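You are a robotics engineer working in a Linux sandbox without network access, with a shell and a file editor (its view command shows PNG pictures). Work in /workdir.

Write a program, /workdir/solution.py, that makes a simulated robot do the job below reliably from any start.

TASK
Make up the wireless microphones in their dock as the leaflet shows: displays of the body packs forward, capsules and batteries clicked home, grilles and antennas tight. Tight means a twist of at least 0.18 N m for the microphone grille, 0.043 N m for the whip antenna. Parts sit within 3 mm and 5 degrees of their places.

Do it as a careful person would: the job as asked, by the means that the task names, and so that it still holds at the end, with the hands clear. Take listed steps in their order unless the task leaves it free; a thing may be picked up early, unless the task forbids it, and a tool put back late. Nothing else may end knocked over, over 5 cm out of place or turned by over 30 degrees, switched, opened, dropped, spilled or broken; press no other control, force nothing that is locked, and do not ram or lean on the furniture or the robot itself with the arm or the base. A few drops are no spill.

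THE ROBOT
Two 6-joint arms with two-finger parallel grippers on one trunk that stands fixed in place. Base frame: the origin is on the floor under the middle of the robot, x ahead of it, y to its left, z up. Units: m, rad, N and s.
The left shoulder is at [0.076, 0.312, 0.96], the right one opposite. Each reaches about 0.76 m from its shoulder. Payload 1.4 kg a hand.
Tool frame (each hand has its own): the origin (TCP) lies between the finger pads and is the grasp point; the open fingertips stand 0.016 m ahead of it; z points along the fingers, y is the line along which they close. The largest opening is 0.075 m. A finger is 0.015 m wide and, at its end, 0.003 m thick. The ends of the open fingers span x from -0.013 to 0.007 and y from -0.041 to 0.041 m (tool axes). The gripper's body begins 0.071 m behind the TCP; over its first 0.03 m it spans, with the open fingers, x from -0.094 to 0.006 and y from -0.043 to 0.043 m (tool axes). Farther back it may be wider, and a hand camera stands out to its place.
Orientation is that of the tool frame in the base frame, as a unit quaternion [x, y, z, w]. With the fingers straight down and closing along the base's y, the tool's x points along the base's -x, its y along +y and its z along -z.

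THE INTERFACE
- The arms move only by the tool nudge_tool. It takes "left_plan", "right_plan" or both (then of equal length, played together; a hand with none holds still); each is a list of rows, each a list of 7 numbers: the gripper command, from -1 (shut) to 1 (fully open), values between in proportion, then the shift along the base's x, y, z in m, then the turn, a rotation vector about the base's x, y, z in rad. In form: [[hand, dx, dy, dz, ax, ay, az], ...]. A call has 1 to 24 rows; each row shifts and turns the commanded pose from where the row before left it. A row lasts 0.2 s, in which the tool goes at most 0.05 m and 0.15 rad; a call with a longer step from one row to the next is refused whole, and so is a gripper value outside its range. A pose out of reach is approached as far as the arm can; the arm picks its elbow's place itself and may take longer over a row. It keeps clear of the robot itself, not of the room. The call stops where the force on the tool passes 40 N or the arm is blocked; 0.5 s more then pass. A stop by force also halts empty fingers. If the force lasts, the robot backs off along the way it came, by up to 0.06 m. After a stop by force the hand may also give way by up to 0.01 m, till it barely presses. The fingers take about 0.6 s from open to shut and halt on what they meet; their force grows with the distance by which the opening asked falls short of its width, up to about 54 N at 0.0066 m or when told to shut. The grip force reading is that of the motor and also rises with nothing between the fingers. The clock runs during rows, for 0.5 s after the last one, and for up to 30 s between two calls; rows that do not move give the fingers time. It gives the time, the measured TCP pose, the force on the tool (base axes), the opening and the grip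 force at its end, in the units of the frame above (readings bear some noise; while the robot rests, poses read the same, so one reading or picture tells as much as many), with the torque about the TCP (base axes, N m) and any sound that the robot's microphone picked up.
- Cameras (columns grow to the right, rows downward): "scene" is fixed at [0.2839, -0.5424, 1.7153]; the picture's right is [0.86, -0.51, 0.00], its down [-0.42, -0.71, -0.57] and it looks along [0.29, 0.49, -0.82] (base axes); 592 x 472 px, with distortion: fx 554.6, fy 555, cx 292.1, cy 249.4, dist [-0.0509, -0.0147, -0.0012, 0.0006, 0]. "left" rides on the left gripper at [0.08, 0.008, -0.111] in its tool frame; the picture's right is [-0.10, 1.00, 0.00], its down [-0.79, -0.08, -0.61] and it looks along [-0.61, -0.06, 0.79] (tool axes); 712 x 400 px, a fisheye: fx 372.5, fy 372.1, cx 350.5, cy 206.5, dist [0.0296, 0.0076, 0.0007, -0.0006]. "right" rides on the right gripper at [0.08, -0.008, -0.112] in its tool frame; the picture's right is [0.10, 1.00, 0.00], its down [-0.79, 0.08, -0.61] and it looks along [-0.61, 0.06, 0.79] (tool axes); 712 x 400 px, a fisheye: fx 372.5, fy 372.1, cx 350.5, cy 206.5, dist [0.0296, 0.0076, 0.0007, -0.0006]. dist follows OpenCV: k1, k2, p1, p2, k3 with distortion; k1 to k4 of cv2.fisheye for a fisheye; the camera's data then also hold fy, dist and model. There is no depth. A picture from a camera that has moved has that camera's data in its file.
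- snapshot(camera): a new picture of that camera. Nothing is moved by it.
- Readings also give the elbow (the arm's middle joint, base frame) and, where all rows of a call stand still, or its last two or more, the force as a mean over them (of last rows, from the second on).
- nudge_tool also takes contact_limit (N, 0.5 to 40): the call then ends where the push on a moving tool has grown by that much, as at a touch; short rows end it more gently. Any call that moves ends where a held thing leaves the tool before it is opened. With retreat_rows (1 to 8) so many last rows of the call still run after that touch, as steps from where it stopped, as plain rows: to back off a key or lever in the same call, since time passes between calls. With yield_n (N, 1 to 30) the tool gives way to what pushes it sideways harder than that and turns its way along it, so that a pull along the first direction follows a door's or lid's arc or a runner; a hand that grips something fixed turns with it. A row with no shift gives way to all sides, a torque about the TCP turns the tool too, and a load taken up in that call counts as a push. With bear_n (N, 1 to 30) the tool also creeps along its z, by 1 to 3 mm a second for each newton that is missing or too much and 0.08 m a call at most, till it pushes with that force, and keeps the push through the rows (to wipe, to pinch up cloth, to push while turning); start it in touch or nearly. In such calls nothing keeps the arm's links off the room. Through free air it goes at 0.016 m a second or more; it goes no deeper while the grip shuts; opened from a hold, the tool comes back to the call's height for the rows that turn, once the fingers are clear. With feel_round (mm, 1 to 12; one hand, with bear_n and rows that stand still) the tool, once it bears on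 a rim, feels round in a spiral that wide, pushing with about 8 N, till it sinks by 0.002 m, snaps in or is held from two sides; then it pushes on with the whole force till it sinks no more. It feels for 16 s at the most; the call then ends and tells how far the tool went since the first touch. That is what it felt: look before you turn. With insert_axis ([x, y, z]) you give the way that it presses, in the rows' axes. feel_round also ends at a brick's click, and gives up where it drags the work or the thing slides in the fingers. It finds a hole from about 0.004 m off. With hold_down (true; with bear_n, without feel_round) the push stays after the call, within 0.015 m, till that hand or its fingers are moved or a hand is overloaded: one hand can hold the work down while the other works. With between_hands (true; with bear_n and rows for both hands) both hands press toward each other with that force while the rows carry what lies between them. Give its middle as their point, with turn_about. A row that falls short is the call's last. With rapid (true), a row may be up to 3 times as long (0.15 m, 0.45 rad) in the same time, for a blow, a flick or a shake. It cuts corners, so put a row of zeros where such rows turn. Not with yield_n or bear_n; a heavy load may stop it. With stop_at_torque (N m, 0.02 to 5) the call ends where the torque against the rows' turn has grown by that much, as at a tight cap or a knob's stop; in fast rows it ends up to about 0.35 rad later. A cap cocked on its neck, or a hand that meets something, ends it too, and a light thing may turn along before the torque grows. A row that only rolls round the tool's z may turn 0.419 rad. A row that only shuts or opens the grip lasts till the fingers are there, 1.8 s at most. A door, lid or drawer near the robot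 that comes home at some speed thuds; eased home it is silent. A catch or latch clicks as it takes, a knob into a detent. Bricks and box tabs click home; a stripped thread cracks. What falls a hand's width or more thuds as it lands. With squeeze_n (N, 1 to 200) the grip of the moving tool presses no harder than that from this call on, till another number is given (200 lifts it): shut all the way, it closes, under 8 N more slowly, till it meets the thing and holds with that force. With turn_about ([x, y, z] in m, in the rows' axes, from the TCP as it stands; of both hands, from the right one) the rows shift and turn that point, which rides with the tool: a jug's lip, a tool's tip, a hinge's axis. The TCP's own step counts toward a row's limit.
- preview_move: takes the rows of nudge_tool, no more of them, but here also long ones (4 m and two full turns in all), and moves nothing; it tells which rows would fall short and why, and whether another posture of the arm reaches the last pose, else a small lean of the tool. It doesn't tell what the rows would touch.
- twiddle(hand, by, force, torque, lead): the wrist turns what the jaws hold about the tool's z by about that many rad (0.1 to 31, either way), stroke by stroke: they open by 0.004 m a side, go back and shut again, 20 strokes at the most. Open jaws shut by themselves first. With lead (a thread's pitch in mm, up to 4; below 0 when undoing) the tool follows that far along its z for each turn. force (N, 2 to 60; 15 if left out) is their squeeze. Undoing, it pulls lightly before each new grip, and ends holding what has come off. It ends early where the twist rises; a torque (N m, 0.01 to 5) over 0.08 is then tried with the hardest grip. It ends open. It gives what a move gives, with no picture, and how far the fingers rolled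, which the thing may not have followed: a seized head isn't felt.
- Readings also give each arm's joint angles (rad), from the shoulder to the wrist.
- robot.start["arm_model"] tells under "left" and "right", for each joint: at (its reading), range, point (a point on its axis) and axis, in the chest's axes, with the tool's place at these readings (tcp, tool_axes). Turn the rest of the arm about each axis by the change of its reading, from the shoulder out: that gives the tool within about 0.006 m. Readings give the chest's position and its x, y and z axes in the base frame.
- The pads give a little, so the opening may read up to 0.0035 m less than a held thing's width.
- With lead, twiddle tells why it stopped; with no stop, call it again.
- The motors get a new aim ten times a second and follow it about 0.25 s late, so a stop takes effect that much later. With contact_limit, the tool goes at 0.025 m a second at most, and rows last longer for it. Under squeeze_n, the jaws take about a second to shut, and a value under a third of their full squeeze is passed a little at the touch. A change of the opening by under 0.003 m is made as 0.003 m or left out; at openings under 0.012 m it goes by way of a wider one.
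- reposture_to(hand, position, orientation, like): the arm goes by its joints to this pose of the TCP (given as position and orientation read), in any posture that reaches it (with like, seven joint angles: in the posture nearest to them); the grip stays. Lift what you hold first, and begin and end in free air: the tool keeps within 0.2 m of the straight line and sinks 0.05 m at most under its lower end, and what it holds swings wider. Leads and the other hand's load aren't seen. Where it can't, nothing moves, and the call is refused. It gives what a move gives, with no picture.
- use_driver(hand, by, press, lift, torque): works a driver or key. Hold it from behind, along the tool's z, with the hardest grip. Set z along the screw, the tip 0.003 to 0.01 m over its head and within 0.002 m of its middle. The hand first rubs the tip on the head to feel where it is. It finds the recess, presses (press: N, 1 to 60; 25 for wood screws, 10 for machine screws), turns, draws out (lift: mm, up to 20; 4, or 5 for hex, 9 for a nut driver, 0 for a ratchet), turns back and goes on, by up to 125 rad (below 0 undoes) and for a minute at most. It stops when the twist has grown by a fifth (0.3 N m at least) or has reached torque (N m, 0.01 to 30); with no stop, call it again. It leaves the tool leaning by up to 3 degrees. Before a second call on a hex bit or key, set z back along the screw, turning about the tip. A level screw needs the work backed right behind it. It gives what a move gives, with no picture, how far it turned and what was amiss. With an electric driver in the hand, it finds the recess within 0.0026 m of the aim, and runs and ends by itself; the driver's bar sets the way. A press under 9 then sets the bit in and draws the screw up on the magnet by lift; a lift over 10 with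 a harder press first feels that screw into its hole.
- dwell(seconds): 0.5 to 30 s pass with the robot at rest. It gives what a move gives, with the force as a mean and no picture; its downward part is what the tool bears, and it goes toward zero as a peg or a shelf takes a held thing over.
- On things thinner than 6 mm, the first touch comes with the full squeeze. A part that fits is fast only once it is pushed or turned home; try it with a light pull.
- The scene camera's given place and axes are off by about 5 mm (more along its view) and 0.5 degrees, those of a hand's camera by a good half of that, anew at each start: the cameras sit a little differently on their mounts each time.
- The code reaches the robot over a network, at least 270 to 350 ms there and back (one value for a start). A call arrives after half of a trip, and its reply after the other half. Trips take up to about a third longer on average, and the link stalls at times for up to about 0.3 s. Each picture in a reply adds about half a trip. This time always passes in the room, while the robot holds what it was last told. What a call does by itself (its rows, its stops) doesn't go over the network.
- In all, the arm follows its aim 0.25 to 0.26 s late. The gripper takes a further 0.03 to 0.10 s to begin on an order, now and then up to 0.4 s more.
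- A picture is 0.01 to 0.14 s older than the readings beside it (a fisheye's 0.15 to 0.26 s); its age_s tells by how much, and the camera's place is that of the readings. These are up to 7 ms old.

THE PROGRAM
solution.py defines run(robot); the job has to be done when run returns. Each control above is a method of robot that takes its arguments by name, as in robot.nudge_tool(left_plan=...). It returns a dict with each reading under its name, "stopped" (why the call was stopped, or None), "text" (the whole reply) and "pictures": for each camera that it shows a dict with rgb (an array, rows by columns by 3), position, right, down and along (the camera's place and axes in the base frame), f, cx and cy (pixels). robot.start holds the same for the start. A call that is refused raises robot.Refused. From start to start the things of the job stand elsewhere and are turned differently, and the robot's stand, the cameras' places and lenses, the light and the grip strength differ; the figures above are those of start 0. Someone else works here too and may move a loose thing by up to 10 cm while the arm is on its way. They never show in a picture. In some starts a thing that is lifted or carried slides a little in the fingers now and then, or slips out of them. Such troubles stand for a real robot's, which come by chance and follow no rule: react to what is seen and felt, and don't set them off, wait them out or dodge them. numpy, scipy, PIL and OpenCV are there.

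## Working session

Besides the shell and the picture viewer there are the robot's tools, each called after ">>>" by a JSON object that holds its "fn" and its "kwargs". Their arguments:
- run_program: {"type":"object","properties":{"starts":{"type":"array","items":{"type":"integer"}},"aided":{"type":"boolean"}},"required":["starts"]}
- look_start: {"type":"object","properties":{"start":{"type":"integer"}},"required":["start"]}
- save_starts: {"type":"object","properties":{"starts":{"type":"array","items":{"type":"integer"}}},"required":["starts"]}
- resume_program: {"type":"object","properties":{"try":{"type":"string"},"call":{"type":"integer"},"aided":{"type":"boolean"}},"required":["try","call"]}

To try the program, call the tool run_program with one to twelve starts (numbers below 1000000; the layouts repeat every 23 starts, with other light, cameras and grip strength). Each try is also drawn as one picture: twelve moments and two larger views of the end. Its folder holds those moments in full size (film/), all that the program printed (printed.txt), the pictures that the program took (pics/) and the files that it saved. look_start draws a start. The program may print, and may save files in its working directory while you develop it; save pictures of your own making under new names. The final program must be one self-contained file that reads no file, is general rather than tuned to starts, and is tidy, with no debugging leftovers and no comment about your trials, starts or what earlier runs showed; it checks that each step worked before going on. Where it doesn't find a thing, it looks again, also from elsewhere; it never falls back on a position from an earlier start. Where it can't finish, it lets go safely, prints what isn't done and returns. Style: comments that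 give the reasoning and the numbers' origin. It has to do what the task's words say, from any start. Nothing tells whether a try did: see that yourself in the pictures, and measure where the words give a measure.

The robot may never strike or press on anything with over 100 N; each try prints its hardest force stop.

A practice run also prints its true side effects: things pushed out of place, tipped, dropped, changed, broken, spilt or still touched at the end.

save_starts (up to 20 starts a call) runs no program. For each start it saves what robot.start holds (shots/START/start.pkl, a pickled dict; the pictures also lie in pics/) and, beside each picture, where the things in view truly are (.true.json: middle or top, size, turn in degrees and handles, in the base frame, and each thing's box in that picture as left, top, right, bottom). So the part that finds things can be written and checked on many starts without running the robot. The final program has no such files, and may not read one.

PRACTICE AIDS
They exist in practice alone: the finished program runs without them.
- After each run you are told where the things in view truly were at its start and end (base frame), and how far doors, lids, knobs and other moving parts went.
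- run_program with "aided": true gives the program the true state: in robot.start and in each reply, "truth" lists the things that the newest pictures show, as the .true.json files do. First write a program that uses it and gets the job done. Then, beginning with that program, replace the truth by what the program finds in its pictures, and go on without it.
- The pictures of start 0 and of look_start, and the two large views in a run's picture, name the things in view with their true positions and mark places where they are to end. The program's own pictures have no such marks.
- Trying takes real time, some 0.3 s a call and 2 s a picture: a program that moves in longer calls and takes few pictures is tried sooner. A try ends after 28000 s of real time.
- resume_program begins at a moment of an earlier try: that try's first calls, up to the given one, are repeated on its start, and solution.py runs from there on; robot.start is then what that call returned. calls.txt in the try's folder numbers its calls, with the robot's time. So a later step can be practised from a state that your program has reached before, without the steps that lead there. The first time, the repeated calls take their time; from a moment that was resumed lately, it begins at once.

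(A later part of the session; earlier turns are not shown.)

View /workdir/view/a.png

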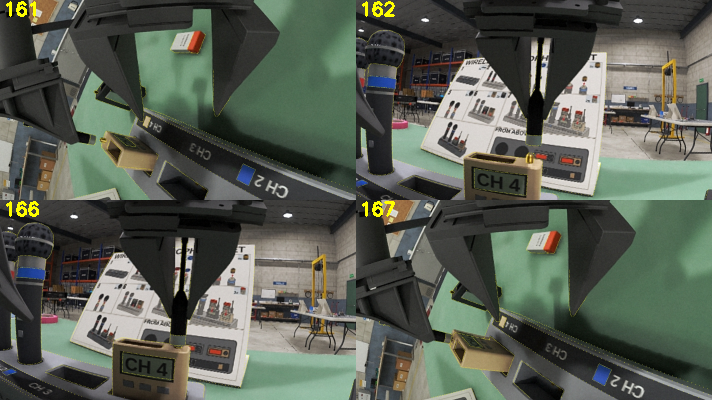

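```bash
cd /workdir && export OPENBLAS_NUM_THREADS=1 PYTHONPATH=$PYTHONPATH:dev; python3 dev/t34.py 050_start102 'beige pack' 162 165 166 167 168 169 170 172 174 | sed 's/(\[0.623.*-32.0), //'; W=170 dev/seg.sh 050_start95 'CH3 battery  t' 0 40 | grep -v "^ look [0-9]* \[[0-9]*\] [a-z]* $"
```

```text
162 right [([652, -159, 752], -73)] [([0.654, -0.165, 0.796], -78.0)]
165 right [([651, -160, 751], -73)] [([0.654, -0.165, 0.796], -78.0)]
166 right [([652, -159, 754], -74)] [([0.655, -0.165, 0.797], -78.0)]
167 left [([657, -160, 760], -75)] [([0.655, -0.165, 0.809], -79.0)]
168 right [([656, -156, 765], -73)] [([0.655, -0.165, 0.809], -79.0)]
169 left [([653, -158, 769], -76)] [([0.657, -0.165, 0.814], -78.0)]
170 right [([653, -158, 770], -74)] [([0.657, -0.165, 0.814], -78.0)]
172 right [([653, -158, 780], -73)] [([0.658, -0.165, 0.824], -78.0)]
174 right [([656, -156, 789], -70)] [([0.66, -0.167, 0.834], -77.0)]
== CH3 battery t=2710
 legs [('left', 80, 5, 1.1, 2.2)]
 look 233 [1442] left poor:red ring 29/0.41 
 look 234 [1445] right poor:black pack 47/0.52 
 look 236 [1448] right poor:black pack 34/0.48 
 look 238 [1452] right poor:black pack 38/0.52 
 look 239 [1453] left poor:blue ring 32/0.60 
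 look 240 [1457] right poor:black pack 46/0.55 
 look 241 [1458] left poor:beige pack 10/0.58 
 hop [0. 0.] lined up [2.1 -1. 8.9 2.5 -22.2 0.1] batter(637 144 874 y82 t2)
 set in [1.4 -0.6 -2. 2. -26.1 0.1] batter(636 144 864 y82 t3)
 hop [0. 0.] lined up [1.5 -0.9 7.3 -4.3 -22.8 -11.6] batter(635 143 873 y81 t3)
 set in [0.9 -1.4 -2.3 -11.2 -20.5 -11.6] batter(635 144 864 y81 t3)
 look 246 [1474] right poor:black pack 39/0.54 
 look 247 [1475] left poor:blue ring 32/0.49 
 hop [1.1 0. ] lined up [1.3 0.3 4.3 1.3 -3.2 -1.5] batter(636 145 869 y81 t2)
 set in [2.2 0.1 -1.8 1.3 -0.9 -1.5] batter(637 145 864 y81 t2)
 look 251 [1489] right poor:black pack 30/0.51 
 look 254 [1495] left poor:blue ring 37/0.47 
 look 255 [1498] right poor:black pack 34/0.57 
 look 256 [1499] left poor:beige pack 33/0.12 
 look 258 [1504] left poor:beige pack 36/0.23 
 hop [-0.5 1. ] lined up [1.1 -1.3 8.9 5.5 -1.4 -23. ] batter(636 143 874 y77 t4)
 set in [2.8 -1.8 -1. 3.4 -9.6 -21.3] batter(637 143 865 y77 t4)
```

```bash
cd /workdir && wc -l src/*.py && ls runs | tail -20
```

```text
   159 src/a_geometry.py
   221 src/b_shapes.py
   322 src/c_vision.py
   194 src/c_vision2.py
   327 src/d_arm.py
   384 src/e_sight.py
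   193 src/e_world.py
   197 src/f_plan.py
   394 src/g_skills.py
   273 src/h_fitting.py
   178 src/h_making_way.py
   219 src/i_job.py
  3061 total
043_start78
044_start0
045_start0
045_start17
046_start77
046_start79
046_start81
046_start83
047_start104
047_start106
047_start97
047_start99
048_start20
049_start20
050_start102
050_start107
050_start112
050_start94
050_start95
050_start96
```

```bash
cd /workdir && cat src/d_arm.py
```

```text
# ----------------------------------------------------------------------------
# An arm: where it truly is, and how to bring it to a true pose
# ----------------------------------------------------------------------------
WIDEST = 0.075
STIFFNESS = np.array([80.0, 80.0, 80.0, 10.0, 10.0, 10.0])  # N m / rad
HAND_MASS_AT = np.array([-0.04, 0.0, -0.11])
PLAY = spread_of(0.5, 0.1)  # what the arm's error model leaves unexplained
# Postures of the left arm; the right one's are their mirror images. At home it is out of the scene
# camera's sight and above the leaflet; from the overviews its camera covers its half of the table.
HOME = np.array([0.8, -0.2, 1.7, 1.3, 0.0, 0.0])
OVERVIEWS = np.array([[-0.6, 0.2, 1.6, 1.2, 0.8, 1.6], [-0.4, -0.2, 1.8, 1.2, 0.2, 1.8],
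                      [-0.7, 0.0, 1.55, 1.3, 0.0, 0.0], [0.3, 0.4, 1.1, 1.3, 0.4, 1.8]])
MIRROR = {'left': np.ones(6), 'right': np.array([-1, 1, 1, 1, -1, -1])}


class Trouble(Exception):
    """A step didn't go as planned; look again and start it anew."""


class NoWay(Trouble):
    """No plan was found. Only a new look could change that."""


def levers(side, q, at=HAND_MASS_AT):
    """The torque on each joint per newton that bears down at a point of the tool."""
    shoulder, elbow, pitch, wrist, tool = arm_frames(side, q)
    point = tool[..., :3, :3] @ at + tool[..., :3, 3]
    joints = ((shoulder, 1, 1), (elbow, 1, 1), (pitch, 1, 1), (wrist, 0, -1), (wrist, 2, 1))
    torques = [sign * np.sum(f[..., :3, axis] * np.cross(UP, point - f[..., :3, 3]), -1) for f, axis, sign in joints]
    return np.stack([0 * torques[0]] + torques, -1)


class Lag:
    """How far each joint comes to rest from its command (rad), learnt from every free move.

    Weight that the motors don't allow for pulls it one way; friction, which grows with the load on the
    joint, holds it back either way. The first guesses come from moving each joint to and fro.
    """
    PASSING = np.array([1.0, 2.5, 2.5, 2.5, 1.5, 1.5]) * MM
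    SCATTER = np.array([1.0, 2.5, 2.5, 3.0, 2.0, 2.0]) * MM  # joints stick and slip

    def __init__(self, side):
        self.side, self.estimate = side, Estimate()
        add = lambda spread, mean=0: self.estimate.add(np.array(spread) * MM, np.array(mean) * MM)
        self.fixed, self.droop = add([1, 5, 6, 4, 2, 1], [0, -5, 2, -1, 0, 0]), add([0, 15, 20, 40, 40, 40])
        self.rub = add([1, 2, 2, 2, 1.2, 1.2], [3.5, 6, 4, 4, 4, 4.5])
        self.rub_loaded = add([0, 5, 6, 15, 15, 10], [0, 18, 6, 20, 10, 0])
        self.passing, self.weight = self.estimate.add(self.PASSING), add([0])
        self.drift = self.estimate.add(spread_of(2, 0.3))

    def rates(self, q, lean):
        H, lever = np.zeros((6, len(self.estimate.x))), levers(self.side, q)
        H[:, self.fixed] = H[:, self.passing] = np.eye(6)
        H[:, self.droop], H[:, self.rub], H[:, self.rub_loaded] = np.diag(lever), np.diag(lean), np.diag(lean * abs(lever))
        H[:, self.weight] = (jacobian(self.side, q)[2] / STIFFNESS)[:, None]
        return H

    def at(self, q, lean):
        return self.rates(q, lean) @ self.estimate.x

    def learn(self, q, lean, lag, travelled):
        """The robot's aim slowly drifts from the sum of all rows, which looks like lag too. Gives the new drift."""
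        H = self.rates(q, lean)
        H[:, self.drift], self.estimate.x[self.drift] = np.linalg.pinv(jacobian(self.side, q), 0.005), 0
        self.estimate.fade(self.passing, np.exp(-0.1 - travelled / 0.3), self.PASSING)
        self.estimate.loosen(self.drift, spread_of(0.15, 0.025) * np.sqrt(0.1 + travelled))
        self.estimate.observe(H, lag, self.SCATTER)
        return self.estimate.x[self.drift]

    def carry(self, newtons):
        self.estimate.reset(self.weight, [0.4 * newtons], newtons)


class Arm:
    """Also a frame of the estimate: the tool as it truly lies.

    The readings come from the motors. Against pictures, the true tool follows from them to about half a
    millimetre with a shifted and tilted base, an offset and some backlash in each joint, and a sag
    that grows with the torque on it. The means and spreads below are those found so; the filter
    learns the rest from each picture.
    """

    shape = None

    def __init__(self, robot, side, estimate):
        self.robot, self.side, self.estimate = robot, side, estimate
        self.base = Frame(estimate, None, shift(BASE[side]) @ rot_y(-0.015), spread_of((10, 6, 5), (0.3, 0.4, 0.4)))
        self.offset = estimate.add(np.array([10, 10, 10, 45, 40, 35]) * MM)
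        self.backlash = estimate.add(np.full(6, 0.6 * MM), np.array([-2.1, -0.4, 0, 0, -1.0, -0.8]) * MM)
        self.sag = estimate.add(np.array([0, 8, 15, 25, 30, 5]) * MM, np.array([0, 23, 0, 60, 105, 0]) * MM)
        self.tip = estimate.add(spread_of(1.0, 0.2))
        self.play = estimate.add(PLAY)
        self.lean, self.lag = np.zeros(6), Lag(side)
        self.grip, self.load, self.q, self.partner, self.heard = 1.0, None, None, None, ''
        self.take(robot.start)
        self.home, self.goal, self.command = HOME * MIRROR[side], self.q, self.q
        self.aim, self.aim_unsure = self.read, False
        self.reserve = 0.0  # room that the robot has been found to want round itself beyond the usual
        self.lens = robot.start['pictures'][side]
        self.mount = inverse(self.read) @ camera_pose(self.lens)
        self.camera = Frame(estimate, self, self.mount, spread_of(2.5, 0.35))

    def take(self, reply):
        """Note the readings of a reply."""
        side = self.side
        angles, mirror = reply[side + '_joint angles'], 1 if side == 'left' else -1
        self.angles = np.array([-mirror * angles[0], angles[1], angles[3], angles[4],
                                mirror * (angles[5] - np.pi / 2), -mirror * angles[6]])
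        self.width = reply[side + '_width']
        self.force = np.array(reply[side + '_contact_force'])
        self.torque = np.array(reply[side + '_wrist_torque'])
        self.set_read(pose(Rotation.from_quat(reply[side + '_orientation']).as_matrix(), reply[side + '_position']))

    def set_read(self, read):
        """Joint angles from both kinds of reading: the pose alone fixes a stretched elbow poorly."""
        J = jacobian(self.side, self.angles)
        weight = np.array([1 / 0.1] * 3 + [1 / 0.5] * 3) ** 2
        miss = gap(read, tool_at(self.side, self.angles))
        q = self.angles + np.linalg.solve(J.T @ (J * weight[:, None]) + np.eye(6) / 2.0 ** 2, J.T @ (weight * miss))
        if self.q is not None:
            self.estimate.fade(self.play, np.exp(-np.linalg.norm(q - self.q) / 0.4), PLAY)
        self.read, self.q = read, q

    def bend(self, q):
        x = self.estimate.x
        return x[self.offset] + x[self.backlash] * self.lean + x[self.sag] * levers(self.side, q)

    def ends(self):
        x = self.estimate.x
        return self.base.T @ shift(-BASE[self.side]), small_move(x[self.tip] + x[self.play])

    def tool(self, q):
        """The true tool pose at these joint readings."""
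        return self.frames(q)[-1]

    def joints(self, T):
        """The joint readings at which the tool truly has this pose."""
        base, tip = self.ends()
        q = joints_for(self.side, inverse(base) @ T @ inverse(tip))
        stretched = q[..., 2] < ELBOW_BEND
        q = q - self.bend(q)
        q[..., 2] -= stretched
        return q

    @property
    def T(self):
        return self.tool(self.q)

    @property
    def parked(self):
        return np.abs(self.goal - self.home).max() < 0.1

    def rates(self):
        T = self.T
        J = adjoint(np.eye(3), T[:3, 3]) @ jacobian(self.side, self.q)
        A = self.base.rates()
        A[:, self.offset], A[:, self.backlash], A[:, self.sag] = J, J * self.lean, J * levers(self.side, self.q)
        A[:, self.tip] = A[:, self.play] = adjoint(T[:3, :3], T[:3, 3])
        return A

    def row_to(self, command):
        """Rows that bring the robot's aim to these joint angles."""
        self.command = np.clip(command, JOINT_LOW + 0.004, JOINT_HIGH - 0.004)
        target = tool_at(self.side, self.command)
        step, self.aim = gap(target, self.aim), target
        parts = int(max(np.linalg.norm(step[:3]) / 0.049, np.linalg.norm(step[3:]) / 0.149)) + 1
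        return [[self.grip, *(step / parts)]] * parts

    def jacobian_at(self, point, q=None):
        """How a point that rides with the tool shifts for each joint."""
        q = self.q if q is None else q
        J = jacobian(self.side, q)
        return J[:3] + np.cross(J[3:].T, point - self.tool(q)[:3, 3]).T

    def rows(self, path, speed=1.0, push=None):
        """Rows that lead the joints along a path, each commanded ahead by its friction lag.

        `push` is (force, point) or one such for each waypoint: the joints are commanded so far beyond
        the path that their springs add up to just that force there, without a sideways share.
        """
        if joint_room(np.asarray(path)).min() < -0.02:
            raise Trouble('a pose is out of reach of the %s arm' % self.side)
        rows, at, turned_at = [], self.q, self.q.copy()
        threshold = np.array([1.0, 2.0, 3.0, 3.0, 2.0, 3.0]) * MM
        pushes = push if isinstance(push, list) else [push] * len(path)
        for q, push in zip(path, pushes):
            step = gap(tool_at(self.side, q), tool_at(self.side, at))
            count = max(np.linalg.norm(step[:3]) / 0.04, np.linalg.norm(step[3:]) / 0.12, np.abs(q - at).max() / 0.12)
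            for k in np.linspace(0, 1, int(count / speed) + 2)[1:]:
                now = at + k * (q - at)
                flip = (np.abs(now - turned_at) > threshold) & (np.sign(now - turned_at) != self.lean)
                self.lean = np.where(flip, np.sign(now - turned_at), self.lean)
                turned_at = np.where((now - turned_at) * self.lean > 0, now, turned_at)
                spring = 0 if push is None else push[0] @ self.jacobian_at(push[1], now) / STIFFNESS
                rows += self.row_to(now + self.lag.at(now, self.lean) + spring)
            at = q
        self.goal = at
        return rows

    def lose_aim(self):
        """The robot has changed its aim by itself. Take it to be what would hold the arm where it is."""
        self.goal, self.command = self.q, self.q + self.lag.at(self.q, self.lean)
        self.aim, self.aim_unsure = tool_at(self.side, self.command), True
        self.lag.estimate.reset(self.lag.drift, spread_of(2, 0.3))

    def take_back(self, rows):
        """These last rows are not going to be played."""
        for row in reversed(rows):
            self.aim = moved(self.aim, -np.array(row[1:]))
        self.goal, self.command = self.q, joints_for(self.side, self.aim)

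    def play_rows(self, rows, **options):
        """The robot cuts short a row that would take it too near itself, and the rows after it then go astray.
        So longer moves are previewed, and any shortfall ends a move."""
        for first in range(0, len(rows), 24):
            name, last = self.side + '_plan', first + 24
            try:
                warning = self.robot.preview_move(**{name: rows[first:last]})['text'] if len(rows) > 3 else ''
                if '(row 1:' in warning and first == 0:
                    last = 3  # it is too near already, and has to get away
                elif 'short by' in warning:
                    self.take_back(rows[first:])
                    self.reserve += 5 * MM
                    raise Trouble('the %s arm would come too near the robot itself' % self.side)
                reply = self.robot.nudge_tool(**{name: rows[first:last]}, **options)
            except self.robot.Refused as refusal:
                self.take_back(rows[first:])
                raise Trouble('the %s arm refused a move: %s' % (self.side, refusal)) from refusal
            self.take(reply)
            self.partner.take(reply)
            self.heard += reply.get('heard') or ''
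            if reply['stopped'] or 'short by' in warning + reply['text']:
                self.lose_aim()
                self.reserve += 5 * MM * (not reply['stopped'])
                raise Trouble('the %s arm was stopped: %s' % (self.side, reply['stopped'] or 'it fell short'))

    def follow(self, path, speed=1.0, push=None, free=True, rest=0):
        """Go along a path of joint readings. After a move in free air, learn from where it ended."""
        start = self.q
        self.play_rows(self.rows(path, speed, push) + [[self.grip] + [0.0] * 6] * rest)
        if not free:
            return
        surprise = gap(self.aim, tool_at(self.side, self.q + self.lag.at(self.q, self.lean)))
        if self.aim_unsure:
            self.lose_aim()
            self.aim_unsure = False
        elif np.linalg.norm(surprise[:3]) > (0.028 if self.load else 0.018) or np.linalg.norm(surprise[3:]) > 0.07:
            # Friction, and a load's unknown weight, explain a third of that at most: the arm has met something.
            print('   [%d] surprise' % self.robot.n, surprise * 1e3, 'q', self.q * 100, 'F', self.force)  # DEV
            self.goal, self.aim_unsure = self.q, True
            raise Trouble('the %s arm did not get where it was sent' % self.side)
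        else:
            drift = self.lag.learn(self.q, self.lean, self.command - self.q, np.linalg.norm(self.q - start))
            self.aim = moved(self.aim, -drift)
            self.command = self.command - np.linalg.pinv(jacobian(self.side, self.command), 0.005) @ drift

    def stiffness_at(self, point):
        """How many newtons it takes to raise a point of the tool by a metre."""
        return 1 / np.sum(self.jacobian_at(point)[2] ** 2 / STIFFNESS)

    def allow_for_strain(self):
        """Under a light push, the links bend by a millimetre or two more than the motors read."""
        self.estimate.loosen(self.play, spread_of(1.0, 0.3))

    def trim(self, change):
        """Move only some joints. The others' commands stay, so friction holds them just where they are."""
        lean, self.lean = self.lean, np.where(change != 0, np.sign(change), self.lean)
        slack = self.lag.at(self.q, self.lean) - self.lag.at(self.q, lean)
        half = self.row_to(self.command + slack)
        self.play_rows(half + self.row_to(self.command + change))
        self.goal = self.q

    def line(self, T, start=None):
        """Joint readings along a straight line of the tool to a true pose."""
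        start = self.tool(self.goal) if start is None else start
        step = gap(T, start)
        count = int(max(np.linalg.norm(step[:3]) / 0.012, np.linalg.norm(step[3:]) / 0.06)) + 1
        return self.joints(np.array([moved(start, step * k / count) for k in range(1, count + 1)]))

    def go(self, T, speed=0.4, within=None, point=(0, 0, 0)):
        """Go straight to a true pose; then correct till a point of the tool is `within` that of its place."""
        self.follow(self.line(T), speed)
        for _ in range(4 if within else 0):
            miss = place(T, point) - place(self.T, point)
            if max(np.hypot(*miss[:2]), abs(miss[2])) < within and np.abs(gap(T, self.T)[3:]).max() < DEG:
                break
            self.follow([self.joints(T)])

    def open_to(self, width):
        self.grip = float(np.clip(2 * width / WIDEST - 1, -1, 1))
        self.play_rows([[self.grip] + [0.0] * 6])

    def shut(self, squeeze):
        self.grip = -1.0
        self.play_rows([[self.grip] + [0.0] * 6] * 3, squeeze_n=squeeze)

    def frames(self, q, as_read=False):
        """Shoulder, elbow, pitch joint, wrist and tool as they truly lie, or as the robot itself takes them to."""
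        if as_read:
            return arm_frames(self.side, q)
        base, tip = self.ends()
        *links, tool = (base @ f for f in arm_frames(self.side, q + self.bend(q)))
        return *links, tool @ tip

    def bodies(self, T=None, width=None):
        """The hand's shapes with their poses, as it is now or for another tool pose and opening."""
        T, width = self.T if T is None else T, self.width if width is None else width
        return [(PALM, T)] + [(shape, T @ shift(0, sign * width / 2, 0)) for shape, sign in zip(FINGERS, (-1, 1))]

    def balls(self, frames=None):
        """Centres and radii of balls that enclose the camera, its strut, the gripper's motor, the wrist's and the links.

        Their sizes are fitted to the places at which previews say that the arms would meet.
        """
        shoulder, elbow, pitch, wrist, tool = frames or self.frames(self.q)
        camera = self.mount[:3, 3]
        groups = [(tool, 0.022, [camera - 0.009 * self.mount[:3, 2]]),
                  (tool, 0.012, [(x, camera[1], -0.112) for x in (0.02, 0.04, 0.06)]),
                  (tool, 0.034, [(-0.044, 0, z) for z in (-0.115, -0.15)]),
                  (wrist, 0.036, [(x, 0, 0) for x in (0, -0.036, -0.073)]),
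                  (pitch, 0.036, [(0, 0, 0.037)]), (pitch, 0.052, [(0, 0, 0)]),
                  (elbow, 0.058, [(-0.035 * (1 - k), 0, k * FOREARM) for k in np.arange(6) / 6]),
                  (shoulder, 0.068, [(0, 0, k * UPPER_ARM) for k in np.arange(4) / 4])]
        return (np.concatenate([place(frame, centres) for frame, _, centres in groups], -2),
                np.array([radius for _, radius, centres in groups for _ in centres]))
```

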